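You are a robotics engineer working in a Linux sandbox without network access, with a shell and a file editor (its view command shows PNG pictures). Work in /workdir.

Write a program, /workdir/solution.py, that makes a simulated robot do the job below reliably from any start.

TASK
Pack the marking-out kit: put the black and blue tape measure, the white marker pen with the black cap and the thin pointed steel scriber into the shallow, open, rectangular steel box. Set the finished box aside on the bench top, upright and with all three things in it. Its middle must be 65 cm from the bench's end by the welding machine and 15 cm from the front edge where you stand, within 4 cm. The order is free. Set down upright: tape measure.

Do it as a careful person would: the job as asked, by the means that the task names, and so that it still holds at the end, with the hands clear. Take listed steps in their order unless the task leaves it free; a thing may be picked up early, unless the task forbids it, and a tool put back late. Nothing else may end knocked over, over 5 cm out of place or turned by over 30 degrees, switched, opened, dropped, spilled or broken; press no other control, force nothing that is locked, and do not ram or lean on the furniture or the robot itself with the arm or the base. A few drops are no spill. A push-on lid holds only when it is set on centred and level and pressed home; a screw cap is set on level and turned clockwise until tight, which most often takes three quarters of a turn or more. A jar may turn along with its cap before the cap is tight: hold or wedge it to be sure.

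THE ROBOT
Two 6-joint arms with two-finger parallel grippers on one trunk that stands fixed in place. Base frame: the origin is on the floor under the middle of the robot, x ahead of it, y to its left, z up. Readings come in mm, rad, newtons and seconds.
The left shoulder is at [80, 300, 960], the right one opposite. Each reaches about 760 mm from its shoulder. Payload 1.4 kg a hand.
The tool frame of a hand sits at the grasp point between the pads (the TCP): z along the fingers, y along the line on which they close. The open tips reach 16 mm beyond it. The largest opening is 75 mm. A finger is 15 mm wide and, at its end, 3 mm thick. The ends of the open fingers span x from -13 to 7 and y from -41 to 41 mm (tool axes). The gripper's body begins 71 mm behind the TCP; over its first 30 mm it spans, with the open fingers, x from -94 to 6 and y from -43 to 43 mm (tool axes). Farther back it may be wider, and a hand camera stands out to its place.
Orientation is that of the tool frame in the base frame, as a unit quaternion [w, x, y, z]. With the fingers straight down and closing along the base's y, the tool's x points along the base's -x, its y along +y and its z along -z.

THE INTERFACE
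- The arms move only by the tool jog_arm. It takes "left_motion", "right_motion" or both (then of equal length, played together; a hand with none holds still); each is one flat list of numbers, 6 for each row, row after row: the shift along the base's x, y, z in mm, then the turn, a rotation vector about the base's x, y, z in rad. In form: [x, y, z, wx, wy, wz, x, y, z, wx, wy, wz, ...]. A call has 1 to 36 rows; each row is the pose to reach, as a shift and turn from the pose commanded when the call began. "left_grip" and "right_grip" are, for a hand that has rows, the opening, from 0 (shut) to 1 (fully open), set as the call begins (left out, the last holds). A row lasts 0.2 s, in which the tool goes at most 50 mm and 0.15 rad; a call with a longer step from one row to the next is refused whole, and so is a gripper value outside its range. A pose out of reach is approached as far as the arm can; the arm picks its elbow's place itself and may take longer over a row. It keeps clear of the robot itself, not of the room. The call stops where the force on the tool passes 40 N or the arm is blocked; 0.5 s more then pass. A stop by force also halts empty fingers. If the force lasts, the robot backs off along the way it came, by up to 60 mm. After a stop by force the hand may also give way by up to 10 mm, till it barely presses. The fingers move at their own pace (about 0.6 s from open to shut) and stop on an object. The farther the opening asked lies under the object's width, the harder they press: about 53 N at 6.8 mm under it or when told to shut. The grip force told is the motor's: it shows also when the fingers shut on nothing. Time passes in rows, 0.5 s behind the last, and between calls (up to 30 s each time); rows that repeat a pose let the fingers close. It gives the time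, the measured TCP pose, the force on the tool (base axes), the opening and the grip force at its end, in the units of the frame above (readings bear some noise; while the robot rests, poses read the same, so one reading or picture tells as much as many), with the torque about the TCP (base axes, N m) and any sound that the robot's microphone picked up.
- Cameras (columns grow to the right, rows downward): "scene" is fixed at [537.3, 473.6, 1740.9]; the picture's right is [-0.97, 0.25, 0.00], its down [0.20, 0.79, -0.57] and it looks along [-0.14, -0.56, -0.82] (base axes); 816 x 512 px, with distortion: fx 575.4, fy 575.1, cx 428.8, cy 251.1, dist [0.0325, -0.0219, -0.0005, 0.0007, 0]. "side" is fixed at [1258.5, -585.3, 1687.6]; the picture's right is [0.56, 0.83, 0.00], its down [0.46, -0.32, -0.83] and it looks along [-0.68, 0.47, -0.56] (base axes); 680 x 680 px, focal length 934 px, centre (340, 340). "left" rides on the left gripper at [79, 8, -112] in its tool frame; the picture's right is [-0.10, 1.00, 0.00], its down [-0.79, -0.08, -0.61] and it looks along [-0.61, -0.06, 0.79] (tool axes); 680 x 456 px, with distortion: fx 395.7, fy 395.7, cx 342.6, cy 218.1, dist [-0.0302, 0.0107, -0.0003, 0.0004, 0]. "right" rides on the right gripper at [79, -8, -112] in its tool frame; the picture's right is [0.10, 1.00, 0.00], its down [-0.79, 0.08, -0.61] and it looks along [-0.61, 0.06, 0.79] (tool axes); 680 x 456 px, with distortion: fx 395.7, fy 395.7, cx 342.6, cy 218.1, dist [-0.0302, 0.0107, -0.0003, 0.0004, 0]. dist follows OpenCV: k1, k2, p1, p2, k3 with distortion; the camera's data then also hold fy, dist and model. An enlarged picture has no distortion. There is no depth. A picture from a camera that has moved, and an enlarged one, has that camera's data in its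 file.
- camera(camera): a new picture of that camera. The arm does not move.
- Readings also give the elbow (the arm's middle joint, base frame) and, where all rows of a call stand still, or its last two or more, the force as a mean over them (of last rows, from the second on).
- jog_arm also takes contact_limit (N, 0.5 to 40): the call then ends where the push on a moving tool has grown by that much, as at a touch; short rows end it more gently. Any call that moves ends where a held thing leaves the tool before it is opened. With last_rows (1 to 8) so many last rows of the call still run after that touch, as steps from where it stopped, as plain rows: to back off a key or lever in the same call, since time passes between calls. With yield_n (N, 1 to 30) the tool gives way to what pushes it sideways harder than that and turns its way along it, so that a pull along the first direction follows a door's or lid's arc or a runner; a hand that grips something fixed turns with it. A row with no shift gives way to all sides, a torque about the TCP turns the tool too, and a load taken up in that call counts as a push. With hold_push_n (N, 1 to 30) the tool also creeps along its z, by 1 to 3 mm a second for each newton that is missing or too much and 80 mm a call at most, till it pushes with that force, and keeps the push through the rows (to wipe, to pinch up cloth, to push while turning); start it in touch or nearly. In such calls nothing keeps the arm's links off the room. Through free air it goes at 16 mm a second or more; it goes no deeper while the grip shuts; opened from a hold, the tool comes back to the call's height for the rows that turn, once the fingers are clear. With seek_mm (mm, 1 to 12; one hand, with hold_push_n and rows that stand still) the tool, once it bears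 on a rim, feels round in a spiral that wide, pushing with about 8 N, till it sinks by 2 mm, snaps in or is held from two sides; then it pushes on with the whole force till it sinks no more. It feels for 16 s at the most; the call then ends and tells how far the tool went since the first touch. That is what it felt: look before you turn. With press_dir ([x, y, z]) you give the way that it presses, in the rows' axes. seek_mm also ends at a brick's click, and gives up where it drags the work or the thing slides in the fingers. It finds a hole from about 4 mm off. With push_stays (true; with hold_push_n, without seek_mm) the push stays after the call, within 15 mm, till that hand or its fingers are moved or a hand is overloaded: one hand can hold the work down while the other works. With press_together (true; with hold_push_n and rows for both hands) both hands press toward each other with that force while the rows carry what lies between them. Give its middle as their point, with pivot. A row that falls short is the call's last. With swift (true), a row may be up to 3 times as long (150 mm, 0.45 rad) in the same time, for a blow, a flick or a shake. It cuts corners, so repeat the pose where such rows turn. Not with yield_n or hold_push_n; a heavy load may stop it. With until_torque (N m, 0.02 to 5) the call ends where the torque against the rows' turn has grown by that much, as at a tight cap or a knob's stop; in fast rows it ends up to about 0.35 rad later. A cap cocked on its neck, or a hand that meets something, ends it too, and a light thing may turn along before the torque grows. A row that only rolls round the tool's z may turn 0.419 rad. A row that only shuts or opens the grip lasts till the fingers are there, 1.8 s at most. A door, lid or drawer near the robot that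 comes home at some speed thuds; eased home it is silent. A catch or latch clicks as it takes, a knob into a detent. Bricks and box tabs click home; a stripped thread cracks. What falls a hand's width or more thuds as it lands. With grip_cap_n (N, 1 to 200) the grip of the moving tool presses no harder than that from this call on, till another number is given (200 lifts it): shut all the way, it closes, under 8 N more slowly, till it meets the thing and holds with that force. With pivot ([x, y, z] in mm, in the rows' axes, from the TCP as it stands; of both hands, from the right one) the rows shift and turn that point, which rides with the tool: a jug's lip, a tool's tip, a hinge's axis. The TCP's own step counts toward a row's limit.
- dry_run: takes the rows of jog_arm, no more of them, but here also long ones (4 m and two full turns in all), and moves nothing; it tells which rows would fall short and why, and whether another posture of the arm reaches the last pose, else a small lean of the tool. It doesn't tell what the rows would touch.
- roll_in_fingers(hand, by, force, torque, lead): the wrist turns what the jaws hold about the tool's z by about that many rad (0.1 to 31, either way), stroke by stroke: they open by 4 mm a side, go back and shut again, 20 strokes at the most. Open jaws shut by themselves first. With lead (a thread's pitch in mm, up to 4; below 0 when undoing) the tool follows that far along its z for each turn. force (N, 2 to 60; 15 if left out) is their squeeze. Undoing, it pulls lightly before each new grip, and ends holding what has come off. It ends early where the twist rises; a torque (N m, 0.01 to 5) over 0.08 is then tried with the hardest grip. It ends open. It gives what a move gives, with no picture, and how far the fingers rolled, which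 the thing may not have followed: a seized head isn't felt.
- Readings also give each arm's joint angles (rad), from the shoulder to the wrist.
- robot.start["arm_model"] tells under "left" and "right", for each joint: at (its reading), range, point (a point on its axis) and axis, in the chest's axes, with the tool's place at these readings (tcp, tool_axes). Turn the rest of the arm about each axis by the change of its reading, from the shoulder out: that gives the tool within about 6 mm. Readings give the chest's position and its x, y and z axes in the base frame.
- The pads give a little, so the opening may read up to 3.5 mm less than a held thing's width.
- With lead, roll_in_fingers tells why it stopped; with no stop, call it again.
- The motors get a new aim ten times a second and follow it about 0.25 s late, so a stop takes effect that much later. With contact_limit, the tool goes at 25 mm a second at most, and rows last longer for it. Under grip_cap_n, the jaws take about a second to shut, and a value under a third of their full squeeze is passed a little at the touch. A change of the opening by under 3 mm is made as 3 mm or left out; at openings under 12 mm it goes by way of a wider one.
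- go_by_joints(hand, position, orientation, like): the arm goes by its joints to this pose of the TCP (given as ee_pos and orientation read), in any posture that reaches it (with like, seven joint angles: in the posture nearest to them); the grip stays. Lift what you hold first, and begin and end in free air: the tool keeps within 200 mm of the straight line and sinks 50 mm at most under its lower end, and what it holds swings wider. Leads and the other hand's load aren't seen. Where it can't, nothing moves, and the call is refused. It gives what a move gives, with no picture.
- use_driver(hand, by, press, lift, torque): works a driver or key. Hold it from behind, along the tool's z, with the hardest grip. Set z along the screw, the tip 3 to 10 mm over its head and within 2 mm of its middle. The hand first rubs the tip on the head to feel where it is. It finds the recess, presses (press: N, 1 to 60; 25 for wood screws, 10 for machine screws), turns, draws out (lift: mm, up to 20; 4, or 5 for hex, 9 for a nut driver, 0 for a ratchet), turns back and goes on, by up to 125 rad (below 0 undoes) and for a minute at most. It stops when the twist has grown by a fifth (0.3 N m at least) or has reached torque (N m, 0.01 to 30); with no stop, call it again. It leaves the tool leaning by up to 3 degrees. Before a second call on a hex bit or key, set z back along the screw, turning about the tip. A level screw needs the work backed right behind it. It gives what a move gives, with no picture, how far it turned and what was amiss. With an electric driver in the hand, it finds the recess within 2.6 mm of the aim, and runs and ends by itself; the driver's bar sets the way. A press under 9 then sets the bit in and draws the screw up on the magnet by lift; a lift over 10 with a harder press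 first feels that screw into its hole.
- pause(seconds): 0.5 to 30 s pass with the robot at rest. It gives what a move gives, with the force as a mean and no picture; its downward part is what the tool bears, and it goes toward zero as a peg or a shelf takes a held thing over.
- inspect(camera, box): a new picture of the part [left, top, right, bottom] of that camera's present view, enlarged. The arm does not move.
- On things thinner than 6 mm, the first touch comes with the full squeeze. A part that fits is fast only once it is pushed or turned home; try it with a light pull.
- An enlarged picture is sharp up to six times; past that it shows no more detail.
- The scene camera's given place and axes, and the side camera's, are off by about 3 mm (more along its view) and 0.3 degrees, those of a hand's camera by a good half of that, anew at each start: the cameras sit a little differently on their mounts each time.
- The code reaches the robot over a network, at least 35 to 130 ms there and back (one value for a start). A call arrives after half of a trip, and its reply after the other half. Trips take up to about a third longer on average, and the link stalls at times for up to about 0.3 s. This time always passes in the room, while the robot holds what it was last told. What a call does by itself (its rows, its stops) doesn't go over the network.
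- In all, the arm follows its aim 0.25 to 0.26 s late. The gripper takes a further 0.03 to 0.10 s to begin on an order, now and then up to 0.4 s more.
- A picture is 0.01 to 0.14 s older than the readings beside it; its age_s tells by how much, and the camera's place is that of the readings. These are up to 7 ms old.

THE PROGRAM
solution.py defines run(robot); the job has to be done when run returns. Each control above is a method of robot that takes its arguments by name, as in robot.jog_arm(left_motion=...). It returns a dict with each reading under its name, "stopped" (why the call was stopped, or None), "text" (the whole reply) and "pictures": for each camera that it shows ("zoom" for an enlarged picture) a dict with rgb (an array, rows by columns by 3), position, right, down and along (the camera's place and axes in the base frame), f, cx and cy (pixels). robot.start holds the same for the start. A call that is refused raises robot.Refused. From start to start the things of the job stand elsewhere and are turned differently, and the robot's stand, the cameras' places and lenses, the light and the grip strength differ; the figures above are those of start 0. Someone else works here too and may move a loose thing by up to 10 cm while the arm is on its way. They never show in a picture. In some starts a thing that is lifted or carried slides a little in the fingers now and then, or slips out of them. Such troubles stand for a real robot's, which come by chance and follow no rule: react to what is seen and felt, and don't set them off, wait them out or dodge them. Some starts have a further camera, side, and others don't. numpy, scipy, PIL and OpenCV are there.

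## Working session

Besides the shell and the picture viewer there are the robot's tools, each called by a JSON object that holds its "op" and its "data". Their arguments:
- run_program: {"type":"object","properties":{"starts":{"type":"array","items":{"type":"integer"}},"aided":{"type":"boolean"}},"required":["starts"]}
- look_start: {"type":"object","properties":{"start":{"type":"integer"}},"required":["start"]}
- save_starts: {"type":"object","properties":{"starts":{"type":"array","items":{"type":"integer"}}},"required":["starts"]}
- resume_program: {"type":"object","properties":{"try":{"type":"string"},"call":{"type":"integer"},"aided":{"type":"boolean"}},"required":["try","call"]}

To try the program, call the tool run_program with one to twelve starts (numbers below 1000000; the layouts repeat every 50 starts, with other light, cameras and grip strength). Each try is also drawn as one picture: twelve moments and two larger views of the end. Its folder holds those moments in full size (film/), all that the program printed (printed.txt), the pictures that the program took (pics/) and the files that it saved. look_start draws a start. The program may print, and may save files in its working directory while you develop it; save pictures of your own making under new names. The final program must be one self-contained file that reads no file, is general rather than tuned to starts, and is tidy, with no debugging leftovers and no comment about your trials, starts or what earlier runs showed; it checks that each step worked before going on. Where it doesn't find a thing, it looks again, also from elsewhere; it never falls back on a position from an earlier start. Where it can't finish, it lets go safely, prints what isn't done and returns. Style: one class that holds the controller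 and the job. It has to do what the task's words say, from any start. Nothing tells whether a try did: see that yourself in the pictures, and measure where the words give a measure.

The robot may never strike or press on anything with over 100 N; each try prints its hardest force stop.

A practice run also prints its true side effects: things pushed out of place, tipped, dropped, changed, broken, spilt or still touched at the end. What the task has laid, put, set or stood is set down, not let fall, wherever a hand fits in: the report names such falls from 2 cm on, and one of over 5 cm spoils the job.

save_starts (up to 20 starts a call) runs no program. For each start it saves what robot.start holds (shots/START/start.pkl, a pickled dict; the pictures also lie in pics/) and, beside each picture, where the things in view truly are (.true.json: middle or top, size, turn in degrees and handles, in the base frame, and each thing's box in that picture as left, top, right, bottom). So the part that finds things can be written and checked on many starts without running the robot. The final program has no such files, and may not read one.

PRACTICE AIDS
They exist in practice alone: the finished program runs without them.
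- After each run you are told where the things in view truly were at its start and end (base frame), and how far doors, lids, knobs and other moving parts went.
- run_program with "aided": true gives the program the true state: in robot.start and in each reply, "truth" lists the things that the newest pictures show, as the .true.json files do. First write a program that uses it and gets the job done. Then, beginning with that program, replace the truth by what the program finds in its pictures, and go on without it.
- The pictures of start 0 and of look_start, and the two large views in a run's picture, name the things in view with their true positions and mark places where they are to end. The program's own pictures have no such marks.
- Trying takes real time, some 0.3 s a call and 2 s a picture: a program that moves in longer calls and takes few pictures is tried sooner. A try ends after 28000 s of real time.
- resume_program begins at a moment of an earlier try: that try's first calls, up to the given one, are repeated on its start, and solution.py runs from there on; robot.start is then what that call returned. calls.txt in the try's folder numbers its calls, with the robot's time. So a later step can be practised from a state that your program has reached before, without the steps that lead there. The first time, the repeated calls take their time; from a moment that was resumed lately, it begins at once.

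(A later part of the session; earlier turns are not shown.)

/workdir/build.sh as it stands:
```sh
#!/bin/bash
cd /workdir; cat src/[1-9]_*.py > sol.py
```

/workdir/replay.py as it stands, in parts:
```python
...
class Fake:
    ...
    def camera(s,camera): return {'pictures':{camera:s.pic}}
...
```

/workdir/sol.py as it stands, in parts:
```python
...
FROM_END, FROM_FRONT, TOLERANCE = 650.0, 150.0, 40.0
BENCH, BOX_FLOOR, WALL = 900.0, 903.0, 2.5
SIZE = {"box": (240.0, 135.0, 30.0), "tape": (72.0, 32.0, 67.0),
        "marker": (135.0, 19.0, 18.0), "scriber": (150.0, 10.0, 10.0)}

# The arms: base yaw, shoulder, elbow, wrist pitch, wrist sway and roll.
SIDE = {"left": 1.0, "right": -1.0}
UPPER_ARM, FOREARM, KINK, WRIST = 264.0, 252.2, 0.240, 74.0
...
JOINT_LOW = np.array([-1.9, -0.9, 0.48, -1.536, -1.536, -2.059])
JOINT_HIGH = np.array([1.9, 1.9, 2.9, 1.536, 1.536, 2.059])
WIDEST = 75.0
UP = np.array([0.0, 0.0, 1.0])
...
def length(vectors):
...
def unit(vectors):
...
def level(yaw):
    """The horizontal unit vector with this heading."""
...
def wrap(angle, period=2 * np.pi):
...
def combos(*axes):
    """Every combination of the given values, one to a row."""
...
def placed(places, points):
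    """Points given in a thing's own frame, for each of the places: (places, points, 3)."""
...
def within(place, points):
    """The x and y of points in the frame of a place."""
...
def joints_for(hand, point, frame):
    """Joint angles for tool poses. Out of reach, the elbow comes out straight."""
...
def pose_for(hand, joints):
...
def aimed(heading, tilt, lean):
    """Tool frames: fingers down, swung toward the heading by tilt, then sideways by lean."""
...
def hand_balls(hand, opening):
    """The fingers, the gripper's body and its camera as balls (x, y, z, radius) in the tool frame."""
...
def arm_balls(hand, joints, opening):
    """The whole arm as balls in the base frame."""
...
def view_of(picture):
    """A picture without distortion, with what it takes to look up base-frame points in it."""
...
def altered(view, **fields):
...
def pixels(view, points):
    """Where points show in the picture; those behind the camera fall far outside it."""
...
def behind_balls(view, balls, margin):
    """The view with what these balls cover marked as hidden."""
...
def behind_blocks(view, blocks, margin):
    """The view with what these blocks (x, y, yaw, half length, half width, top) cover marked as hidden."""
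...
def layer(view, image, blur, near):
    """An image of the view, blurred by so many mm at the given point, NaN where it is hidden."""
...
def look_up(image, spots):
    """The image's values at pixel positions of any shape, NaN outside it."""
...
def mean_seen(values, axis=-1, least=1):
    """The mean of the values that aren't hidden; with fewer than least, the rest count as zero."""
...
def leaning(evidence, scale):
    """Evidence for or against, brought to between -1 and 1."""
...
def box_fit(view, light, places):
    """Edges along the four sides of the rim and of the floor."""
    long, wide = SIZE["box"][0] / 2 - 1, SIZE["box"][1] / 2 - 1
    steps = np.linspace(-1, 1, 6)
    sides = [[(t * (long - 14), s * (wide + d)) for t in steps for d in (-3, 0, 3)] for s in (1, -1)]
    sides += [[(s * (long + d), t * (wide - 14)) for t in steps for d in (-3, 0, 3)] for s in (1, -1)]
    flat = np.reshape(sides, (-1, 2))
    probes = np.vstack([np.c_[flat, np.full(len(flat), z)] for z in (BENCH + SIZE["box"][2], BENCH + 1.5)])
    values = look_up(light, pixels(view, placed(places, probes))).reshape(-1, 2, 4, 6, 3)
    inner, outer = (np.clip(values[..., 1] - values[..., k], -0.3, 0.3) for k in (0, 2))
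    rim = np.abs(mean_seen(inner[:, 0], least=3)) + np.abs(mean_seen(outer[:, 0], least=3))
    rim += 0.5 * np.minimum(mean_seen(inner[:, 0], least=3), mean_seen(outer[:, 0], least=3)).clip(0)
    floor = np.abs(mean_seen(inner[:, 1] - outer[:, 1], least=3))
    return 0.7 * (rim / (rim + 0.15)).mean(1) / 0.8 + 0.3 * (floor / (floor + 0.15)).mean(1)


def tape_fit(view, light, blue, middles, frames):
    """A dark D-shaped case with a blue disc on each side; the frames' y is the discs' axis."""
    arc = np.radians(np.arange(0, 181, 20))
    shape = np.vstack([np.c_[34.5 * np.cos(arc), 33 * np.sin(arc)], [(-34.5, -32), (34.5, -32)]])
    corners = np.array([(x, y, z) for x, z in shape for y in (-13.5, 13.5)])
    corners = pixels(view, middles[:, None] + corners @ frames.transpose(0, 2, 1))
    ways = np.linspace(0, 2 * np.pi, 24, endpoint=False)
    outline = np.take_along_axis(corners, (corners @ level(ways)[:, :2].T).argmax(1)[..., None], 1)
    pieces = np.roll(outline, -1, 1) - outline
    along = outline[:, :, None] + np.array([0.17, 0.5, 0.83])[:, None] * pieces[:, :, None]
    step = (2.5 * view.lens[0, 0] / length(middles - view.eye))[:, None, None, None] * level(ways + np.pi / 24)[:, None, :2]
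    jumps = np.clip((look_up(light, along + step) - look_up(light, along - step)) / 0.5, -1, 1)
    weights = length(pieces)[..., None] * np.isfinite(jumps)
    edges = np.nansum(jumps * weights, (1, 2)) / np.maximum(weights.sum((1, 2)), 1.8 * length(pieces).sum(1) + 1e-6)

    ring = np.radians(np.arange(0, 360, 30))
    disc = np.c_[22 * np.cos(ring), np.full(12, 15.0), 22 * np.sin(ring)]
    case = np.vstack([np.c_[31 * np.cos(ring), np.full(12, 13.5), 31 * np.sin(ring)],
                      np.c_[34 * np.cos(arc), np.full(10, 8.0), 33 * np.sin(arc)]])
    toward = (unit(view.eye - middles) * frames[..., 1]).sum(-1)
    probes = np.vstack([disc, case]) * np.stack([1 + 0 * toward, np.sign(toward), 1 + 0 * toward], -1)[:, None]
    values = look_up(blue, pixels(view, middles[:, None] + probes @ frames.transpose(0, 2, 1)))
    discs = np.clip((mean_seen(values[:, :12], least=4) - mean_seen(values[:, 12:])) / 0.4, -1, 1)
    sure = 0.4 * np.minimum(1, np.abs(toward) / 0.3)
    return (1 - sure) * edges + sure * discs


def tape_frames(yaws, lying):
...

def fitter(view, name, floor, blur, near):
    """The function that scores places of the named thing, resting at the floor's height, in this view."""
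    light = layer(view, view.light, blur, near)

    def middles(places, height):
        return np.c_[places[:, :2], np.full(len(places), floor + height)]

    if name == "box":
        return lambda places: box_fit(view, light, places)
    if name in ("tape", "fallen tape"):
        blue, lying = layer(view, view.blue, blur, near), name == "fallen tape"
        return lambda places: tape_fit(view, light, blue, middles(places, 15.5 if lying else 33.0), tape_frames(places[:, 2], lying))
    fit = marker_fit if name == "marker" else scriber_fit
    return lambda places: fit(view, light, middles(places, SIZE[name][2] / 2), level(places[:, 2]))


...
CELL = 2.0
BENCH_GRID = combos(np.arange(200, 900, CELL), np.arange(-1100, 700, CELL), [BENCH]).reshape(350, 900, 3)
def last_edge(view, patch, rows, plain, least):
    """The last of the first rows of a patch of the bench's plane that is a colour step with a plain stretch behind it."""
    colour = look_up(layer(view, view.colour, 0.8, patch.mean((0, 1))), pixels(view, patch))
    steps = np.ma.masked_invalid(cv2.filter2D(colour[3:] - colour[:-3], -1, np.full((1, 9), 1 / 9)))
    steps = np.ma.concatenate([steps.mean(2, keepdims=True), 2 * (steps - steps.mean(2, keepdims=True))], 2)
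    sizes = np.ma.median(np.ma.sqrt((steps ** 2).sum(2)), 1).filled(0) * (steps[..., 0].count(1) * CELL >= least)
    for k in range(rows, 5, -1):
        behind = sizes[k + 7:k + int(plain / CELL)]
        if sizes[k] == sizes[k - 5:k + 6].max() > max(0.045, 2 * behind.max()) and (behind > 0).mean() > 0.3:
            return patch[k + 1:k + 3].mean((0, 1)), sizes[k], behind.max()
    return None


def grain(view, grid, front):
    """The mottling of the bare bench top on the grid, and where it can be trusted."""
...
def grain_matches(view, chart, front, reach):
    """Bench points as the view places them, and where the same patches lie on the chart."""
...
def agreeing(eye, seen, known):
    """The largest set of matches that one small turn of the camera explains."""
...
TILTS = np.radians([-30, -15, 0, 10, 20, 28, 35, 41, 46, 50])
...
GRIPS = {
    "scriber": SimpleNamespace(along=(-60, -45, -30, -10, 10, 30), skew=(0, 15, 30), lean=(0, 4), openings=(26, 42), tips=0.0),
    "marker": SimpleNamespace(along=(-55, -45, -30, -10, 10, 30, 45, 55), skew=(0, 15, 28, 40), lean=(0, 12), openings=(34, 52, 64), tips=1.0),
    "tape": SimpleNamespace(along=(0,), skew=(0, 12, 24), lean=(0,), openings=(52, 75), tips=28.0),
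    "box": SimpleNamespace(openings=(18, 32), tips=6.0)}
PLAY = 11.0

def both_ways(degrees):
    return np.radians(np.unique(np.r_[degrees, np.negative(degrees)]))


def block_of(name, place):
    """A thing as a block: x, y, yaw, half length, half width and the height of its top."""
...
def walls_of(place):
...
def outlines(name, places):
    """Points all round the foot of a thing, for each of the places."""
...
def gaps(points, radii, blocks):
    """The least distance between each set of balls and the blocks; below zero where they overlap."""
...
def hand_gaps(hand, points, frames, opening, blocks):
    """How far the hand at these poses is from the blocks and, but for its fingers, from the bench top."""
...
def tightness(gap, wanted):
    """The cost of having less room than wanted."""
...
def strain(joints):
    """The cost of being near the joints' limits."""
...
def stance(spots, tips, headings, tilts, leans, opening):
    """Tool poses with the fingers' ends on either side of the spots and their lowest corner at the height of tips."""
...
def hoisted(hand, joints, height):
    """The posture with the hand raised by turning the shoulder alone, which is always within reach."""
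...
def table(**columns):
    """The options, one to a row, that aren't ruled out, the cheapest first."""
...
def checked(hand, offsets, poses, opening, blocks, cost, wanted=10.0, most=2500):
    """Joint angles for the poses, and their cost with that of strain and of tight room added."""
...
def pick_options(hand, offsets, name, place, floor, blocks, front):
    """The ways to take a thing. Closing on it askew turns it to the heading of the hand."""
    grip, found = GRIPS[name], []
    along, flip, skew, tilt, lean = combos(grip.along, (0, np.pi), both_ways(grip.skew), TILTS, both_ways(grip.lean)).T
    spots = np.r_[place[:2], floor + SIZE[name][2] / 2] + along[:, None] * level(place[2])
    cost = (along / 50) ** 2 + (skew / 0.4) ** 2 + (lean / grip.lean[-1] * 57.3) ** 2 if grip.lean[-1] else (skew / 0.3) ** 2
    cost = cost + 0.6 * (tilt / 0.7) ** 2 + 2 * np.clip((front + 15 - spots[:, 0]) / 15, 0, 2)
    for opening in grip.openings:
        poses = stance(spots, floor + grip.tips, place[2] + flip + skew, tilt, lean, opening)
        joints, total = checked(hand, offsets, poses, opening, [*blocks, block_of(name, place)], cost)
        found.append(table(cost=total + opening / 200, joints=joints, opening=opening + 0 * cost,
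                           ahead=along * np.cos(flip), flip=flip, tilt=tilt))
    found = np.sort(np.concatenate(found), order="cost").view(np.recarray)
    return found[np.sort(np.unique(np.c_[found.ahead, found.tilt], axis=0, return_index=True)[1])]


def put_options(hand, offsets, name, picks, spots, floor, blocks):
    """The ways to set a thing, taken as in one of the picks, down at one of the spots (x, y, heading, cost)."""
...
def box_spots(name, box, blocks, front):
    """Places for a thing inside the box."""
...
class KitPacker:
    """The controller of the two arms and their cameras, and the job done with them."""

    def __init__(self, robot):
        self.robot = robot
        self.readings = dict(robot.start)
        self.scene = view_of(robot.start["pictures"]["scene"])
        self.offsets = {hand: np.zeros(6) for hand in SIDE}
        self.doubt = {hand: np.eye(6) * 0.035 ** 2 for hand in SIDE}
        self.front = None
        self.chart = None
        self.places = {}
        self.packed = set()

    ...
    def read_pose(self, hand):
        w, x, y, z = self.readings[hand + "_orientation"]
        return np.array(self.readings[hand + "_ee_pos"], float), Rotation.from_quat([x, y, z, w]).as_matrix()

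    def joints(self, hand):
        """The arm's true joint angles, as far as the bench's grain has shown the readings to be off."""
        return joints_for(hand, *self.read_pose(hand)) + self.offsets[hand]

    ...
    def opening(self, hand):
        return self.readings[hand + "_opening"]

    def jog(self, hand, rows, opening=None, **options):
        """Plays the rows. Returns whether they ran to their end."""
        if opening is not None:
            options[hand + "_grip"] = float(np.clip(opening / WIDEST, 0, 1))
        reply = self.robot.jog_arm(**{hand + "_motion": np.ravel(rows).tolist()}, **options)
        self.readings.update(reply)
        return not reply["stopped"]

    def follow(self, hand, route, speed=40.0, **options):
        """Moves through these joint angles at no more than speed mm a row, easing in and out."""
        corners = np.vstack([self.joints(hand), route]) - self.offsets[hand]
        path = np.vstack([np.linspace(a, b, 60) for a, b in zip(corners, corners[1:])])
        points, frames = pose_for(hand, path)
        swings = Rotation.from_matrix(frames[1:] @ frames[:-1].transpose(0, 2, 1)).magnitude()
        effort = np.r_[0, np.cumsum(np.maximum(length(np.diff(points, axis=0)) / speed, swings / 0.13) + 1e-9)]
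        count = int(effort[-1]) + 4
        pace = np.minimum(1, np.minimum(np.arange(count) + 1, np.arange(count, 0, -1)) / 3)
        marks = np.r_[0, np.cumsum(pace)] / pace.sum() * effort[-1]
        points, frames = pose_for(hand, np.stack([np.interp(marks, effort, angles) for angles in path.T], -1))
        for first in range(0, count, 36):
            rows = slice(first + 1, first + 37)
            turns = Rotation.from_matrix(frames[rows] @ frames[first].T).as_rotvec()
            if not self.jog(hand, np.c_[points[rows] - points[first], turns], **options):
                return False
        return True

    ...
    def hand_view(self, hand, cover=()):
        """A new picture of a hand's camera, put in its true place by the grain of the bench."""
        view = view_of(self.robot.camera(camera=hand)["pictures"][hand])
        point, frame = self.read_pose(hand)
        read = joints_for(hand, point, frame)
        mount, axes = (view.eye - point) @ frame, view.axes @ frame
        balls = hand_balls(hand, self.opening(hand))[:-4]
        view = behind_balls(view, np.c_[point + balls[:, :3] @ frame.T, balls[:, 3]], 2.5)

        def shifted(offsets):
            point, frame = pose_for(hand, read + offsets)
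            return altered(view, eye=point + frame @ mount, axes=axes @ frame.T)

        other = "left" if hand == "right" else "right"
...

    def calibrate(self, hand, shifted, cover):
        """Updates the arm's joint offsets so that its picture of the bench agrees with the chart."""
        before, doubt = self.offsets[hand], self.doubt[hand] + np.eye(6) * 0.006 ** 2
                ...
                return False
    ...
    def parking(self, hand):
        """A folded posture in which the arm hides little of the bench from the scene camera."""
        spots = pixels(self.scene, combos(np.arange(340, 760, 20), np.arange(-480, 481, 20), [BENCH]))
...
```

View /workdir/v/a.png

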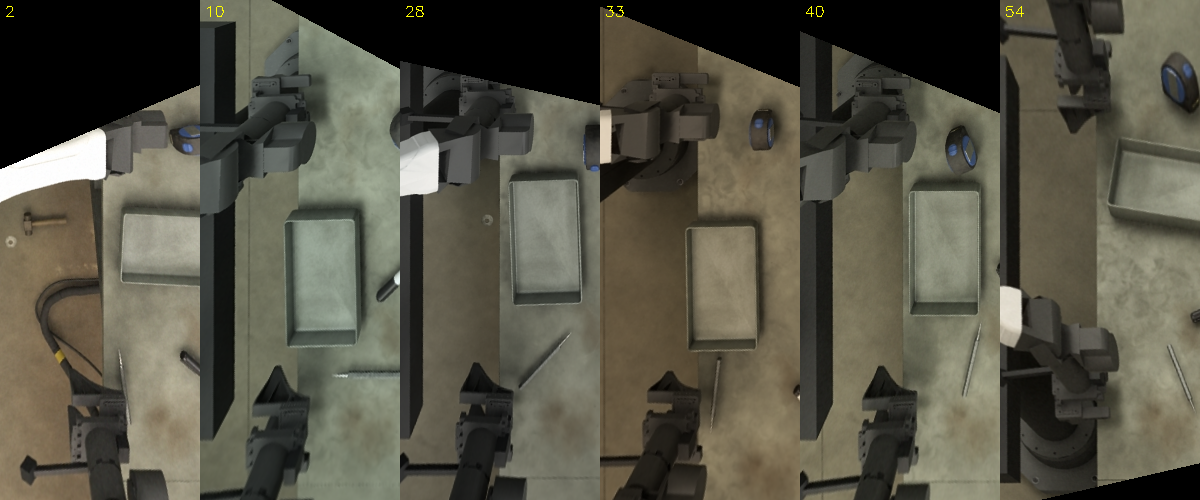

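```bash
cd /workdir && python3 - <<'E'
s=open('src/3_bench.py').read()
s=s.replace("return patch[k + 1:k + 3].mean((0, 1)), sizes[k], behind.max()","return patch[k + 1:k + 3].mean((0, 1))")
open('src/3_bench.py','w').write(s)

s=open('src/2_vision.py').read()
a=s.index("    inner, outer = (np.clip(values[..., 1]"); b=s.index('def tape_fit')
s=s[:a]+'''    inner, outer = (mean_seen(np.clip(values[..., 1] - values[..., k], -0.3, 0.3)) for k in (0, 2))
    rim = np.abs(inner[:, 0]) + np.abs(outer[:, 0]) + 0.5 * np.minimum(inner[:, 0], outer[:, 0]).clip(0)
    fits = 0.9 * leaning(rim, 0.15) + 0.3 * leaning(np.abs(inner[:, 1] - outer[:, 1]), 0.15)
    seen = np.minimum(1, np.isfinite(values[:, 0]).all(-1).sum(-1) / 2.5)
    both_ways = np.minimum(seen[:, :2].max(1), seen[:, 2:].max(1))
    return both_ways * (0.6 * (seen * fits).sum(1) / np.maximum(seen.sum(1), 2.6) + 0.4 * (fits + 1 - seen).min(1).clip(0, 0.9))


'''.replace('both_ways','cornered')+s[b:]
a=s.index('def fitter'); 
s=s[:a]+'''def fitter(view, name, blur, near):
    """The function that scores places of the named thing in this view."""
    near = np.r_[near[:2], BENCH]
    light = layer(view, view.light, blur, near)

    def middles(places, height):
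        return np.c_[places[:, :2], np.full(len(places), (BENCH + BOX_FLOOR) / 2 + height)]

    if name == "box":
        return lambda places: box_fit(view, light, places)
    if name in ("tape", "fallen tape"):
        blue, lying = layer(view, view.blue, blur, near), name == "fallen tape"
        return lambda places: tape_fit(view, light, blue, middles(places, 15.5 if lying else 33.0), tape_frames(places[:, 2], lying))
    fit = marker_fit if name == "marker" else scriber_fit
    return lambda places: fit(view, light, middles(places, SIZE[name][2] / 2), level(places[:, 2]))


# Search steps along and across a thing and in its yaw, the blur that goes with them, and the score that is sure.
STEPS = {"box": (6.0, 6.0, 0.07, 1.6), "tape": (5.0, 5.0, 0.17, 1.2), "fallen tape": (5.0, 5.0, 0.3, 1.2),
         "marker": (10.0, 6.0, 0.12, 1.6), "scriber": (16.0, 3.5, 0.06, 1.0)}
SURE = {"box": 0.72, "tape": 0.5, "fallen tape": 0.5, "marker": 0.72, "scriber": 0.7}


def refined(fit, name, place):
    """The score and the place of the best fit close to a place."""
    for scale in (0.6, 0.4, 0.2, 0.1):
        nudges = combos(*[np.arange(-2, 3)] * 3) * STEPS[name][:3] * scale
        places = placed(place[None], nudges)[0] + [0, 0, place[2]]
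        scores = fit(places)
        place = places[scores.argmax()]
    return float(scores.max()), place


def search(view, name, middle, radius, front):
    """The best-fitting places on the bench within the radius of the middle, as (score, place), the best first."""
    along, across, swing, blur = STEPS[name]
    lattice = combos(np.arange(-radius // along, radius // along + 1) * along,
                     np.arange(-radius // across, radius // across + 1) * across, [0.0])
    lattice = lattice[length(lattice) <= radius]
    coarse, found = fitter(view, name, blur, middle), [np.array([[*middle[:2], 0, -9]])]
    for yaw in np.arange(0, np.pi if name in ("box", "tape") else 2 * np.pi, swing):
        places = placed(np.array([[*middle[:2], yaw]]), lattice)[0] + [0, 0, yaw]
        places = places[(places[:, 0] > front[0]) & (places[:, 0] < front[1] + FREE_DEPTH)]
        if len(places):
            found.append(np.c_[places, coarse(places)])
    found, fine, results = np.vstack(found), fitter(view, name, blur / 2, middle), []
    for _ in range(8):
        place = found[found[:, 3].argmax(), :3]
        found[(length(found[:, :2] - place[:2]) < 3 * along) & (np.abs(wrap(found[:, 2] - place[2])) < 3 * swing), 3] = -9
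        results.append(refined(fine, name, place))
    return sorted(results, key=lambda result: -result[0])
'''.replace("radius, front):","radius, depths):").replace("> front[0]) & (places[:, 0] < front[1] + FREE_DEPTH)","> depths[0]) & (places[:, 0] < depths[1])")
open('src/2_vision.py','w').write(s)

s=open('src/1_geometry.py').read()
s=s.replace('''BENCH, BOX_FLOOR, WALL = 900.0, 903.0, 2.5
''','''BENCH, BOX_FLOOR, WALL = 900.0, 903.0, 2.5
FREE_DEPTH = 350.0  # farther from the front edge the bench is taken up by the welder's work
ORDER = ("scriber", "marker", "tape")
''')
open('src/1_geometry.py','w').write(s)

s=open('src/4_planning.py').read()
s=s.replace('''    cost = (along / 50) ** 2 + (skew / 0.4) ** 2 + (lean / grip.lean[-1] * 57.3) ** 2 if grip.lean[-1] else (skew / 0.3) ** 2
    cost = cost + 0.6 * (tilt / 0.7) ** 2 + 2 * np.clip((front + 15 - spots[:, 0]) / 15, 0, 2)
''','''    cost = (along / 50) ** 2 + (skew / 0.4) ** 2 + (lean != 0) + 0.6 * (tilt / 0.7) ** 2
    cost += 2 * np.clip((front + 15 - spots[:, 0]) / 15, 0, 2)
''')
s+='''

def ease(name, spots):
    """The cost of reaching each of the spots with the hand and the tilt that suit it best."""
    spot, tilt = combos(np.arange(len(spots)), TILTS).T
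    x, y, heading = spots[spot.astype(int), :3].T
    poses = stance(np.c_[x, y, BENCH + 0 * x], BENCH + GRIPS[name].tips, heading, tilt, 0.0, 0.0)
    cost = np.min([strain(joints_for(hand, *poses)) for hand in SIDE], 0) + 0.6 * (tilt / 0.7) ** 2
    return cost.reshape(len(spots), -1).min(1)


def crowding(name, spots, later, later_spots):
    """For each spot of a thing, the cost of the best spot that it leaves for a later thing."""
    if not len(later_spots):
        return 0.0
    feet, cost = outlines(later, later_spots[:, :3]), later_spots[:, 3] + ease(later, later_spots)
    left = np.array([(cost + tightness(gaps(feet, 0.0, [block_of(name, spot[:3])]) - 8, 13.0)).min() for spot in spots])
    return np.minimum(left, 8.0)


def shift_options(hand, offsets, box, target, contents, loose, front):
    """The ways to pinch a wall of the box and take it all or part of the way to the target."""
    long, wide = np.array(SIZE["box"][:2]) / 2 - 1
    holds = np.vstack([combos(np.arange(-90, 91, 30), (-wide, wide), (0, np.pi), TILTS),
                       combos((-long, long), (-36, 0, 36), (-np.pi / 2, np.pi / 2), TILTS)])

    def poses(boxes, holds):
        spots = boxes * [1, 1, 0] + holds[:, :1] * level(boxes[:, 2]) + holds[:, 1:2] * level(boxes[:, 2] + np.pi / 2)
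        return stance(spots + BENCH * UP, BENCH + GRIPS["box"].tips, boxes[:, 2] + holds[:, 2], holds[:, 3], 0.0, 0.0)

    tries = [checked(hand, offsets, poses(box[None], holds), opening, [*walls_of(box), *contents, *loose],
                     length(holds[:, :2]) / 50 + 0.4 * (holds[:, 3] / 0.7) ** 2, wanted=11.0) for opening in GRIPS["box"].openings]
    costs = np.array([cost for _, cost in tries])
    swing, share = combos(np.radians(np.arange(-75, 76, 15)), (1, 0.7, 0.4)).T
    ways = box + np.linspace(0, 1, 7)[1:, None] * np.c_[share[:, None] * (target - box[:2]), swing][:, None]
    feet = outlines("box", ways.reshape(-1, 3)).reshape(len(ways), -1, 3)
    limit = max(front + FREE_DEPTH - 15, outlines("box", box[None])[..., 0].max())
    rest = (1 - share) * length(target - box[:2]) / 8 + 1.5 * np.abs(swing)
    rest += np.where((feet[..., 0].max(1) > limit) | (gaps(feet, 0.0, loose) < 4), np.inf, 0)

    hold, way = combos(np.flatnonzero(np.isfinite(costs.min(0))), np.arange(len(ways))).astype(int).T
    route = joints_for(hand, *poses(ways[way].reshape(-1, 3), np.repeat(holds[hold], 6, 0))).reshape(-1, 6, 6)
    return table(cost=costs.min(0)[hold] + rest[way] + strain(route - offsets).max(1), joints=tries[0][0][hold], route=route,
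                 opening=np.take(GRIPS["box"].openings, costs.argmin(0)[hold]), place=ways[way, -1])
'''
open('src/4_planning.py','w').write(s)
E
cat > src/5_control.py <<'E'

# ---------------------------------------------------------------- the controller and the job

HOVER = 55.0


class KitPacker:
    """The controller of the two arms and their cameras, and the job done with them."""

    def __init__(self, robot):
        self.robot = robot
        self.readings = dict(robot.start)
        self.scene = view_of(robot.start["pictures"]["scene"])
        self.offsets = {hand: np.zeros(6) for hand in SIDE}
        self.doubt = {hand: np.eye(6) * 0.035 ** 2 for hand in SIDE}
        self.parked = {hand: self.parking(hand) for hand in SIDE}
        self.front = self.goal = self.chart = None
        self.places = {}
        self.unconfirmed = {}

    # ------------------------------------------------------------ moving

    def read_pose(self, hand):
        w, x, y, z = self.readings[hand + "_orientation"]
        return np.array(self.readings[hand + "_ee_pos"], float), Rotation.from_quat([x, y, z, w]).as_matrix()

    def joints(self, hand):
        """The arm's true joint angles, as far as the bench's grain has shown the readings to be off."""
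        return joints_for(hand, *self.read_pose(hand)) + self.offsets[hand]

    def pose(self, hand):
        return pose_for(hand, self.joints(hand))

    def opening(self, hand):
        return self.readings[hand + "_opening"]

    def jog(self, hand, rows, opening=None, **options):
        """Plays the rows. Returns whether they ran to their end."""
        if opening is not None:
            options[hand + "_grip"] = float(np.clip(opening / WIDEST, 0, 1))
        reply = self.robot.jog_arm(**{hand + "_motion": np.ravel(rows).tolist()}, **options)
        self.readings.update(reply)
        return not reply["stopped"]

    def follow(self, hand, route, speed=40.0, **options):
        """Moves through these joint angles at no more than speed mm a row, easing in and out."""
        corners = np.vstack([self.joints(hand), route]) - self.offsets[hand]
        path = np.vstack([np.linspace(a, b, 60) for a, b in zip(corners, corners[1:])])
        points, frames = pose_for(hand, path)
        swings = Rotation.from_matrix(frames[1:] @ frames[:-1].transpose(0, 2, 1)).magnitude()
        effort = np.r_[0, np.cumsum(np.maximum(length(np.diff(points, axis=0)) / speed, swings / min(0.13, speed / 200)) + 1e-9)]
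        count = int(effort[-1]) + 4
        pace = np.minimum(1, np.minimum(np.arange(count) + 1, np.arange(count, 0, -1)) / 3)
        marks = np.r_[0, np.cumsum(pace)] / pace.sum() * effort[-1]
        points, frames = pose_for(hand, np.stack([np.interp(marks, effort, angles) for angles in path.T], -1))
        for first in range(0, count, 36):
            rows = slice(first + 1, first + 37)
            turns = Rotation.from_matrix(frames[rows] @ frames[first].T).as_rotvec()
            if not self.jog(hand, np.c_[points[rows] - points[first], turns], **options):
                return False
        return True

    def settle(self, hand, route, speed=15.0):
        """Follows the route, then makes up for what the soft joints fell short of its end."""
        for _ in range(4):
            if not self.follow(hand, route, speed):
                return False
            route = route[-1:]
            if length(self.pose(hand)[0] - pose_for(hand, route[0])[0]) < 2 and np.abs(self.joints(hand) - route[0]).max() < 0.02:
                break
        return True

    def touch_down(self, hand, joints):
        """Sinks toward the posture till the hand bears on something. Returns how far above the posture that is."""
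        height = pose_for(hand, joints)[0][2]
        if self.follow(hand, [hoisted(hand, joints, 3.0)], 6.0):
            for _ in range(6):
                before = self.pose(hand)[0][2]
                went = self.follow(hand, [hoisted(hand, self.joints(hand), -4.0)], 6.0)
                if not went or before - self.pose(hand)[0][2] < 1.5 and before < height + 8:
                    break
        return self.pose(hand)[0][2] - height

    def grip(self, hand, opening, **options):
        return self.jog(hand, np.zeros((5, 6)), opening, **options)

    def travel(self, hand, goal, load=(), speed=40.0, opening=None):
        """Moves to a posture over all that lies on the bench. The load is the foot of a held thing in the tool frame."""
        start, blocks = self.joints(hand), self.obstacles("held")
        lows = np.vstack([(0, 0, 16), *load])
        for height in (0, 15, 30, 50, 80, 120, 170):
            route = [hoisted(hand, start, height), hoisted(hand, goal, height), goal]
            points, frames = pose_for(hand, np.linspace(*route[:2], 25))
            feet = points[:, None] + lows @ frames.transpose(0, 2, 1)
            room = min(hand_gaps(hand, points, frames, self.opening(hand), blocks).min(), gaps(feet, 0.0, blocks).min())
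            if room > 12 and feet[..., 2].min() > BENCH + 35:
                break
        return self.follow(hand, route, speed, opening=opening)

    def parking(self, hand):
        """A folded posture in which the arm hides little of the bench from the scene camera."""
        spots = pixels(self.scene, combos(np.arange(340, 760, 20), np.arange(-480, 481, 20), [BENCH]))
        postures = [np.array([SIDE[hand] * yaw, -0.3, 1.7, 1.35, 0, 0]) for yaw in (0.6, 0.3, 0.9, 1.2, 0.0)]
        hidden = [np.nansum(look_up(behind_balls(self.scene, arm_balls(hand, posture, WIDEST), 10).hidden.astype(np.float32), spots))
                  for posture in postures]
        return postures[int(np.argmin(hidden))]

    def park(self, *hands):
        for hand in hands or SIDE:
            if np.abs(self.joints(hand) - self.parked[hand]).max() > 0.25:
                self.travel(hand, self.parked[hand])

    def obstacles(self, *but):
        """The blocks that a hand must keep clear of."""
        blocks = [(self.front + FREE_DEPTH + 300, 0, 0, 300, 1000, BENCH + 45)]
        for name, place in self.places.items():
            if name not in but:
                blocks += walls_of(place) if name == "box" else [block_of(name, place)]
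        return blocks

    # ------------------------------------------------------------ looking

    def without_arms(self, view):
        for hand in SIDE:
            view = behind_balls(view, arm_balls(hand, self.joints(hand), self.opening(hand)), 10)
        return view

    def scene_view(self, near=None, radius=0.0):
        """A new picture of the scene camera, enlarged round a place if one is given and in view."""
        if near is not None:
            cube = combos((-radius, radius), (-radius, radius), (BENCH, BENCH + 50)) + [near[0], near[1], 0]
            spots, limit = pixels(self.scene, cube), self.scene.light.shape[::-1]
            low, high = np.clip(spots.min(0), 0, limit), np.clip(spots.max(0), 0, limit)
            if (high - low).min() > 40:
                reply = self.robot.inspect(camera="scene", box=[int(v) for v in (*low, *high)])
                return self.without_arms(view_of(reply["pictures"]["zoom"]))
        return self.without_arms(view_of(self.robot.camera(camera="scene")["pictures"]["scene"]))

    def hand_view(self, hand):
        """A new picture of a hand's camera, put in its true place by the grain of the bench."""
        view = view_of(self.robot.camera(camera=hand)["pictures"][hand])
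        point, frame = self.read_pose(hand)
        read = joints_for(hand, point, frame)
        mount, axes = (view.eye - point) @ frame, view.axes @ frame
        balls = hand_balls(hand, self.opening(hand))[:-4]
        view = behind_balls(view, np.c_[point + balls[:, :3] @ frame.T, balls[:, 3]], 2.5)

        def shifted(offsets):
            point, frame = pose_for(hand, read + offsets)
            return altered(view, eye=point + frame @ mount, axes=axes @ frame.T)

        arm = arm_balls(OTHER[hand], self.joints(OTHER[hand]), self.opening(OTHER[hand]))
        view.hidden = behind_balls(shifted(self.offsets[hand]), arm, 15).hidden
        self.calibrate(hand, shifted)
        return shifted(self.offsets[hand])

    def calibrate(self, hand, shifted):
        """Updates the arm's joint offsets so that its picture of the bench agrees with the chart."""
        before, doubt = self.offsets[hand], self.doubt[hand] + np.eye(6) * 0.006 ** 2
        firmness, offsets = np.linalg.cholesky(np.linalg.inv(doubt)).T, before
        cover = [block_of(name, place) for name, place in self.places.items()]
        for reach in (56 if np.trace(doubt) > 0.005 else 24, 14, 8):
            view = shifted(offsets)
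            seen, known = grain_matches(behind_blocks(view, cover, 6), self.chart, self.front, reach)
            if len(seen) < 12:
                return False
            rays, good = (seen - view.eye) @ view.axes.T, agreeing(view.eye, seen, known)

            def misses(offsets):
                view = shifted(offsets)
                ways = rays @ view.axes
                return (view.eye + ways * (BENCH - view.eye[2]) / ways[:, 2:] - known)[:, :2]

            for limit in (5.0, 3.0):
                if good.sum() < 10:
                    return False
                weight = 1 / np.sqrt(max(1.5, good.sum() / 12))
                fit = least_squares(lambda x: np.r_[weight * misses(x)[good].ravel(), firmness @ (x - before)], offsets, x_scale=0.01)
                offsets, good = fit.x, length(misses(fit.x)) < limit
        if good.mean() < 0.5:
            return False
        self.offsets[hand], self.doubt[hand] = offsets, np.linalg.inv(fit.jac.T @ fit.jac)
        return True

    def look_at(self, hand, target, turned=0.0):
        """The hand's view of the target from steeply above, clear of its fingers, with the wrist rolled about so far."""
        options = combos(np.radians(np.arange(-180, 180, 10)), np.radians(np.arange(-30, 51, 5)),
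                         np.radians(np.arange(-40, 41, 10)), (260, 310, 360, 430, 520, 640, 800))
        frames = aimed(*options[:, :3].T)
        rays = frames @ unit(np.array([-0.36, 0.0, 0.93]))
        points = np.r_[target[:2], BENCH] - options[:, 3:] * rays - frames @ np.array([79.0, 0.0, -112.0])
        joints = joints_for(hand, points, frames)
        good = ((joints > JOINT_LOW + 0.1) & (joints < JOINT_HIGH - 0.1)).all(1) & (points[:, 2] > BENCH + 115)
        good &= (points[:, 0] > 230) & (np.abs(points[:, 1]) < 580) & (points[:, 1] * SIDE[hand] > -120)
        cost = 3 * rays[:, 2] + np.abs(options[:, 3] - 330) / 300 + 0.25 * (np.abs(joints[:, 4]) + np.abs(joints[:, 5] - turned))
        self.park(OTHER[hand])
        if good.any():
            self.travel(hand, joints[good][cost[good].argmin()], opening=WIDEST)
        return self.hand_view(hand)

    def without_others(self, view, name):
        """The view without what would be mistaken for the thing or hides it."""
        blocks = self.obstacles(name, "scriber", "marker" if name != "scriber" else name)[1:]
        if name in ("marker", "scriber"):
            blocks.append((self.front - 400, 0, 0, 400, 1200, BENCH))
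        return behind_blocks(view, blocks, 2)

    def candidates(self, name, view, middle, radius):
        return search(self.without_others(view, name), name, middle, radius, (self.front, self.front + FREE_DEPTH))

    def spot(self, name, view, middle, radius):
        """Whether the view shows the thing within the radius of the middle. If so, its place is noted."""
        score, place = self.candidates(name, view, middle, radius)[0]
        if score > SURE[name]:
            self.places[name] = place
        return score > SURE[name]

    def searches(self, name):
        """Views in which to look for a thing, with the middle and the radius of each search, the most promising first."""
        near = self.places.get(name)
        nearer = "left" if near is not None and near[1] > 0 else "right"
        if near is not None:
            if self.in_box(name):
                yield self.look_at(nearer, near), near, 70
            self.park()
            yield self.scene_view(near, 110 + SIZE[name][0] / 2), near, 130
            yield self.look_at(nearer, near, 1.2), near, 160
        self.park()
        for _, place in self.candidates(name, self.scene_view(), (self.front + 150, 0), 620)[:3]:
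            yield self.scene_view(place, 40 + SIZE[name][0] / 2), place, 40
        for depth, turned in ((130, 0.0), (200, -1.2)):
            for y in (0, 160, 320, 480, -160, -320, -480):
                target = (self.front + depth, y)
                yield self.look_at("left" if y > turned else "right", target, turned), target, 170

    def find(self, name):
        return any(self.spot(name, *where) for where in self.searches(name))

    def still_there(self, hand, name):
        """How far a thing lies from its noted place, seen from the waiting hand or else from above; None if it isn't seen there."""
        place = self.places[name]
        for look in (lambda: self.hand_view(hand), lambda: self.scene_view(place, 30 + SIZE[name][0] / 2)):
            score, seen = refined(fitter(self.without_others(look(), name), name, STEPS[name][3] / 2, place), name, place)
            along, across = within(place, seen)
            if score > SURE[name] - 0.1 and abs(along) < 20 and abs(across) < 9 and abs(seen[2] - place[2]) * SIZE[name][0] < 20:
                return seen - place
        doubted = self.unconfirmed.pop(name, None)
        if doubted is not None and length(doubted[:2] - place[:2]) < 8:
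            return np.zeros(3)
        self.unconfirmed[name] = place
        return None

    def in_box(self, name):
        if name == "box" or name not in self.places or "box" not in self.places:
            return False
        x, y = within(self.places["box"], outlines(name, self.places[name][None]))
        return np.abs(x).max() < SIZE["box"][0] / 2 + 6 and np.abs(y).max() < SIZE["box"][1] / 2 + 6

    def survey(self):
        """Raises the hands, charts the bench top and measures its edges. Returns whether both were found."""
        for hand in SIDE:
            point, frame = self.pose(hand)
            self.follow(hand, [*(joints_for(hand, point + rise * UP, frame) for rise in (40, 80, 120) if point[2] + rise < BENCH + 110),
                               self.parked[hand]], 25.0)
        view = self.scene_view()
        score, box = search(view, "box", (560, 0), 520, (280, 840))[0]
        if score > SURE["box"]:
            self.places["box"], view = box, behind_blocks(view, [block_of("box", box)], 10)
        edge = last_edge(view, BENCH_GRID[:, 300:800], 200, 280, 150)
        if edge is None:
            return False
        self.front = edge[0]
        marks, seen = grain(view, BENCH_GRID, self.front)
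        for y in (-660, 440, -330, 50):
            closer, trusted = grain(self.scene_view((self.front + 170, y), 210), BENCH_GRID, self.front)
            marks, seen = np.where(trusted > 0, closer, marks), np.maximum(seen, trusted)
        self.chart = marks, seen

        for hand, y in (("left", 330), ("left", 130), ("right", -150), ("right", -380)):
            self.look_at(hand, (self.front + 150, y))
        first, ends = int((self.front + 10 - BENCH_GRID[0, 0, 0]) / CELL), []
        for y, turned in ((-700, 0.0), (-780, 0.0), (-740, -1.5), (-620, 1.5), (-900, 0.0)):
            view = self.look_at("right", (self.front + 70, y), turned)
            edge = last_edge(view, BENCH_GRID[first:first + 100, :420].transpose(1, 0, 2), 280, 200, 50)
            ends += [] if edge is None else [edge[1]]
            if len(ends) > 1 and np.abs(np.subtract(ends[:-1], ends[-1])).min() < 12:
                break
        if ends:
            self.goal = np.array([self.front + FROM_FRONT, np.median(ends) + FROM_END])
        return bool(ends)

    # ------------------------------------------------------------ handling

    def reach_for(self, hand, name, joints, opening):
        """Brings the open hand to just over a grasp, if the thing is still there. Returns the grasp as last seen, or None."""
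        point, frame = pose_for(hand, joints)
        for back in (70, 35, 0):
            waiting = hoisted(hand, joints_for(hand, point - back * frame[:, 2] * [1, 1, 0], frame), HOVER + (name == "tape") * 15)
            way = np.linspace(waiting, hoisted(hand, joints, 14.0), 6)
            if np.isfinite(strain(way)).all() and hand_gaps(hand, *pose_for(hand, way), opening, self.obstacles()).min() > 4:
                break
        self.park(OTHER[hand])
        if not self.travel(hand, waiting, opening=WIDEST):
            return None
        change = self.still_there(hand, name)
        if change is None:
            return None
        lever = point - np.r_[self.places[name][:2], 0]
        across = unit(frame[:, 1] * [1, 1, 0])
        joints = joints_for(hand, point + across * ((change * [1, 1, 0] + change[2] * np.cross(UP, lever)) @ across), frame)
        self.grip(hand, opening)
        return joints if self.settle(hand, [waiting]) and self.settle(hand, [hoisted(hand, joints, 14.0)]) else None

    def holds(self, hand, name):
        width = WALL if name == "box" else SIZE[name][1]
        return max(width - 8, 0.5 if name != "box" else -1) < self.opening(hand) < width + 5

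    def withdraw(self, hand, opening):
        """Opens the hand and lifts it clear."""
        self.grip(hand, opening)
        self.follow(hand, [hoisted(hand, self.joints(hand), HOVER + 10)], 14.0)

    def spots_for(self, name):
        """Places in the box for a thing, each with the cost of its own room and of the room left for later things."""
        blocks = self.obstacles(name)
        spots = box_spots(name, self.places["box"], blocks, self.front)
        for later in ORDER[ORDER.index(name) + 1:]:
            if len(spots) and not self.in_box(later):
                spots[:, 3] += crowding(name, spots, later, box_spots(later, self.places["box"], self.obstacles(name, later), self.front))
        return spots

    def plan(self, name, spots, floor):
        """The cheapest way to take a thing and set it on one of the spots, as (cost, hand, pick, put), or None."""
        plans, blocks = [], self.obstacles(name)
        for hand in SIDE:
            picks = pick_options(hand, self.offsets[hand], name, self.places[name], BOX_FLOOR if self.in_box(name) else BENCH,
                                 blocks, self.front)[:30]
            if len(picks) and len(spots):
                puts = put_options(hand, self.offsets[hand], name, picks, spots, floor, blocks)
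                plans += [(put.cost, hand, picks[int(put.pick)], put) for put in puts[:1]]
        return min(plans, key=lambda plan: plan[0], default=None)

    def carry(self, name, plan):
        """Takes a thing and sets it down as planned. Returns whether all of that went well."""
        _, hand, pick, put = plan
        joints = self.reach_for(hand, name, pick.joints, pick.opening)
        if joints is None:
            return False
        reached = self.settle(hand, [joints]) if name == "tape" else self.touch_down(hand, joints) < 9
        if not (reached and self.grip(hand, 0.0) and self.holds(hand, name)):
            self.withdraw(hand, pick.opening)
            return False
        point, frame = pose_for(hand, put.joints)
        load = (outlines(name, put.place[None])[0] + [0, 0, BOX_FLOOR - BENCH] - point) @ frame
        del self.places[name]
        went = self.follow(hand, [hoisted(hand, joints, HOVER)], 14.0) and self.travel(hand, hoisted(hand, put.joints, HOVER), load, 25.0)
        went = went and self.holds(hand, name)
        if went:
            self.hand_view(hand)
            went = self.settle(hand, [hoisted(hand, put.joints, HOVER)]) and self.settle(hand, [hoisted(hand, put.joints, 12.0)])
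        if went:
            self.touch_down(hand, put.joints)
        self.places[name] = put.place if went else np.r_[self.pose(hand)[0][:2], 0]
        self.withdraw(hand, SIZE[name][1] + PLAY)
        return went

    def pack(self, name):
        """Gets a thing into the box. Returns whether it was seen there."""
        for _ in range(7):
            if not self.find(name):
                return False
            if self.in_box(name):
                return True
            self.find("box")
            plan = self.plan(name, self.spots_for(name), BOX_FLOOR)
            if plan is None:
                return False
            self.carry(name, plan)
        return False

    def shift_box(self, target):
        """Pinches a wall of the box and takes it toward the target, just off the bench top."""
        box, plans = self.places["box"], []
        contents = [name for name in ORDER if self.in_box(name)]
        loose = [block_of(name, self.places[name]) for name in ORDER if name in self.places and name not in contents]
        for hand in SIDE:
            options = shift_options(hand, self.offsets[hand], box, target,
                                    [block_of(name, self.places[name]) for name in contents], loose, self.front)
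            plans += [(option.cost, hand, option) for option in options[:1]]
        if not plans:
            return False
        _, hand, plan = min(plans, key=lambda plan: plan[0])
        joints = self.reach_for(hand, "box", plan.joints, plan.opening)
        if joints is None:
            return True
        if self.settle(hand, [joints]) and self.grip(hand, 0.0) and self.holds(hand, "box"):
            if self.follow(hand, hoisted(hand, np.vstack([joints, plan.route]), 6.0), 8.0):
                self.settle(hand, plan.route[-1:], 6.0)
            for name in ("box", *contents):
                self.places[name] = placed(plan.place[None], np.array([[*within(box, self.places[name]), self.places[name][2] - box[2]]]))[0, 0]
                self.places[name][2] += plan.place[2]
        self.withdraw(hand, plan.opening)
        return True

    def off_goal(self):
        return length(self.places["box"][:2] - self.goal)

    def work(self):
        """Does the job. Returns what isn't done."""
        if not self.survey():
            return ["the bench's edges weren't found, so nothing is packed or set aside"]
        if not self.find("box"):
            return ["the box wasn't found, so nothing is packed or set aside"]
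        for name in reversed(ORDER):
            self.find(name)
        missing = [name for name in ORDER if not self.pack(name)]
        for _ in range(6):
            if not self.find("box") or self.off_goal() < 0.35 * TOLERANCE or not self.shift_box(self.goal):
                break
        self.park()
        return [f"the {name} isn't in the box" for name in missing] + ["the box isn't at its place"] * (self.off_goal() > TOLERANCE).item()


def run(robot):
    undone = KitPacker(robot).work()
    print("Not done: " + "; ".join(undone) + "." if undone else "The kit is packed and set aside.")
E
sed -i 's/^SIDE = {"left": 1.0, "right": -1.0}/SIDE = {"left": 1.0, "right": -1.0}\nOTHER = {"left": "right", "right": "left"}/' src/1_geometry.py
cat > src/dev_log.py <<'E'


# ---- development logging
import pickle, time, traceback
NAMES={'steel tray':'box','tape measure':'tape','marker pen':'marker','scriber':'scriber'}
def run(robot):
    LOG=open('log.txt','w'); keep=[]; T={}; depth=[0]; calls=[0]
    def say(*a): print('  '*depth[0],*a,file=LOG,flush=True)
    def truth(r):
        for t in r.get('truth') or []:
            if t['name'] in NAMES and 'centre' in t: T[NAMES[t['name']]]=np.r_[t['centre'][:2],np.radians(t['yaw']),t['centre'][2]]
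            if 'strip' in t['name']: T['goal']=np.array([t['top'][0]+10,t['top'][1]-80])
    truth(robot.start)
    def f(x):
        if isinstance(x,np.ndarray) and x.dtype.kind=='f' and x.size<7: return str(x.round(2 if abs(x).max()<7 else 1).tolist())
        if isinstance(x,(float,np.floating)): return '%.2f'%x
        if isinstance(x,(str,bool,np.bool_,int,type(None))): return str(x)
        if isinstance(x,tuple) and len(x)<4: return '('+','.join(map(f,x))+')'
        return '.'
    class Spy:
        start=robot.start
        def __getattr__(s,k):
            g=getattr(robot,k)
            def h(**a):
                r=g(**a); calls[0]+=1; truth(r)
                if r.get('stopped'): say('STOP',calls[0],r['stopped'])
                if 'sound' in r.get('text','').lower(): say('SOUND',calls[0],[l for l in r['text'].split('\n') if 'sound' in l.lower()])
                return r
            return h
    j=KitPacker(Spy())
    def wrapm(n):
        g=getattr(j,n)
        def h(*a,**k):
            if n in ('carry','pack','shift_box','reach_for','survey','still_there','find','stand_up','rake'): say('>',n,*map(f,a),'call',calls[0]); depth[0]+=1; r=g(*a,**k); depth[0]-=1
            else: r=g(*a,**k)
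            ex=''
            if n in('hand_view','scene_view'):
                keep.append((n,{x:(y.astype(np.float16) if x=='colour' else y) for x,y in vars(r).items() if x not in('light','blue')},{x:y.copy() for x,y in T.items()},{x:y.copy() for x,y in j.places.items()},j.front)); ex='view %d call %d'%(len(keep)-1,calls[0])
            if n=='calibrate': ex=np.degrees(j.offsets[a[0]]).round(1).tolist()
            if n=='candidates': ex=' '.join('%.2f'%x[0] for x in r[:4])+' '+f(r[0][1])+(' err '+f(np.r_[r[0][1][:2]-T[a[0]][:2],np.degrees(wrap(r[0][1][2]-T[a[0]][2]))])+' z %.0f'%T[a[0]][3] if a[0] in T else '')
            if n=='plan' and r: ex='cost %.1f %s pick %.1f tilt %d ahead %d open %d put %s'%(r[0],r[1],r[2].cost,np.degrees(r[2].tilt),r[2].ahead,r[2].opening,f(r[3].place))
            if n=='settle': ex='miss '+f(j.pose(a[0])[0]-pose_for(a[0],a[1][-1])[0])
            if n in('touch_down','grip'): ex='F '+f(np.array(j.readings[a[0]+'_ft_force']))+' open %.1f call %d'%(j.opening(a[0]),calls[0])
            if n=='survey': ex='front %s goal %s true %s'%(f(j.front),f(j.goal),f(T.get('goal')))
            say(n,*[f(x) for x in a if f(x)!='.' and not(isinstance(x,np.ndarray) and x.size==6)],'->',f(r),ex)
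            return r
        setattr(j,n,h)
    for n in 'carry pack shift_box reach_for survey still_there find hand_view scene_view calibrate candidates plan settle touch_down grip stand_up rake'.split():
        if hasattr(j,n): wrapm(n)
    global refined
    r0=refined
    def refined(fit,name,place):
        r=r0(fit,name,place)
        if traceback.extract_stack()[-2].name!='search': say('refined',name,'%.2f'%r[0],f((r[1]-place)*[1,1,57.3]))
        return r
    try: u=j.work(); say('END',u); print('undone',u,'off %.0f'%j.off_goal())
    except Exception: say(traceback.format_exc()); print(traceback.format_exc()[-600:])
    pickle.dump(keep,open('views.pkl','wb'))
E
cat > dev.sh <<'E'
#!/bin/bash
cd /workdir; ./build.sh; cat sol.py src/dev_log.py > solution.py; python3 -c "import solution"
E
chmod +x dev.sh; ./dev.sh; df -h /workdir | tail -1
```

```text
/dev/vda        252G  2.1G   80G   3% /
```

{"op": "run_program", "data": {"starts": [0], "aided": true}}

```text
start 0: the program ran to its end; ended at 268 s after 141 calls; force stops 0; side effects: none; picture: runs/010_start0/film.png
truly, at the start (base frame, mm): tape measure middle [478.0, -298.0, 933.0], turned -2.0 degrees; steel tray top [510.0, -60.0, 903.0], turned 4.0 degrees; scriber middle [468.0, 172.0, 905.0], turned -93.0 degrees; steel tray middle [510.0, -60.0, 915.0], turned 4.0 degrees; marker pen middle [552.0, 187.0, 909.0], turned 52.0 degrees; front strip on the welding bench top [500.0, -120.0, 900.0], turned -90.0 degrees
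truly, at the end (base frame, mm): tape measure middle [436.0, -225.0, 937.0], turned 95.0 degrees; steel tray top [511.0, -202.0, 903.0], turned 4.0 degrees; scriber middle [492.0, -178.0, 908.0], turned -3.0 degrees; steel tray middle [511.0, -202.0, 915.0], turned 4.0 degrees; marker pen middle [529.0, -225.0, 913.0], turned -10.0 degrees; front strip on the welding bench top [500.0, -120.0, 900.0], turned -90.0 degrees
undone [] off 6
```

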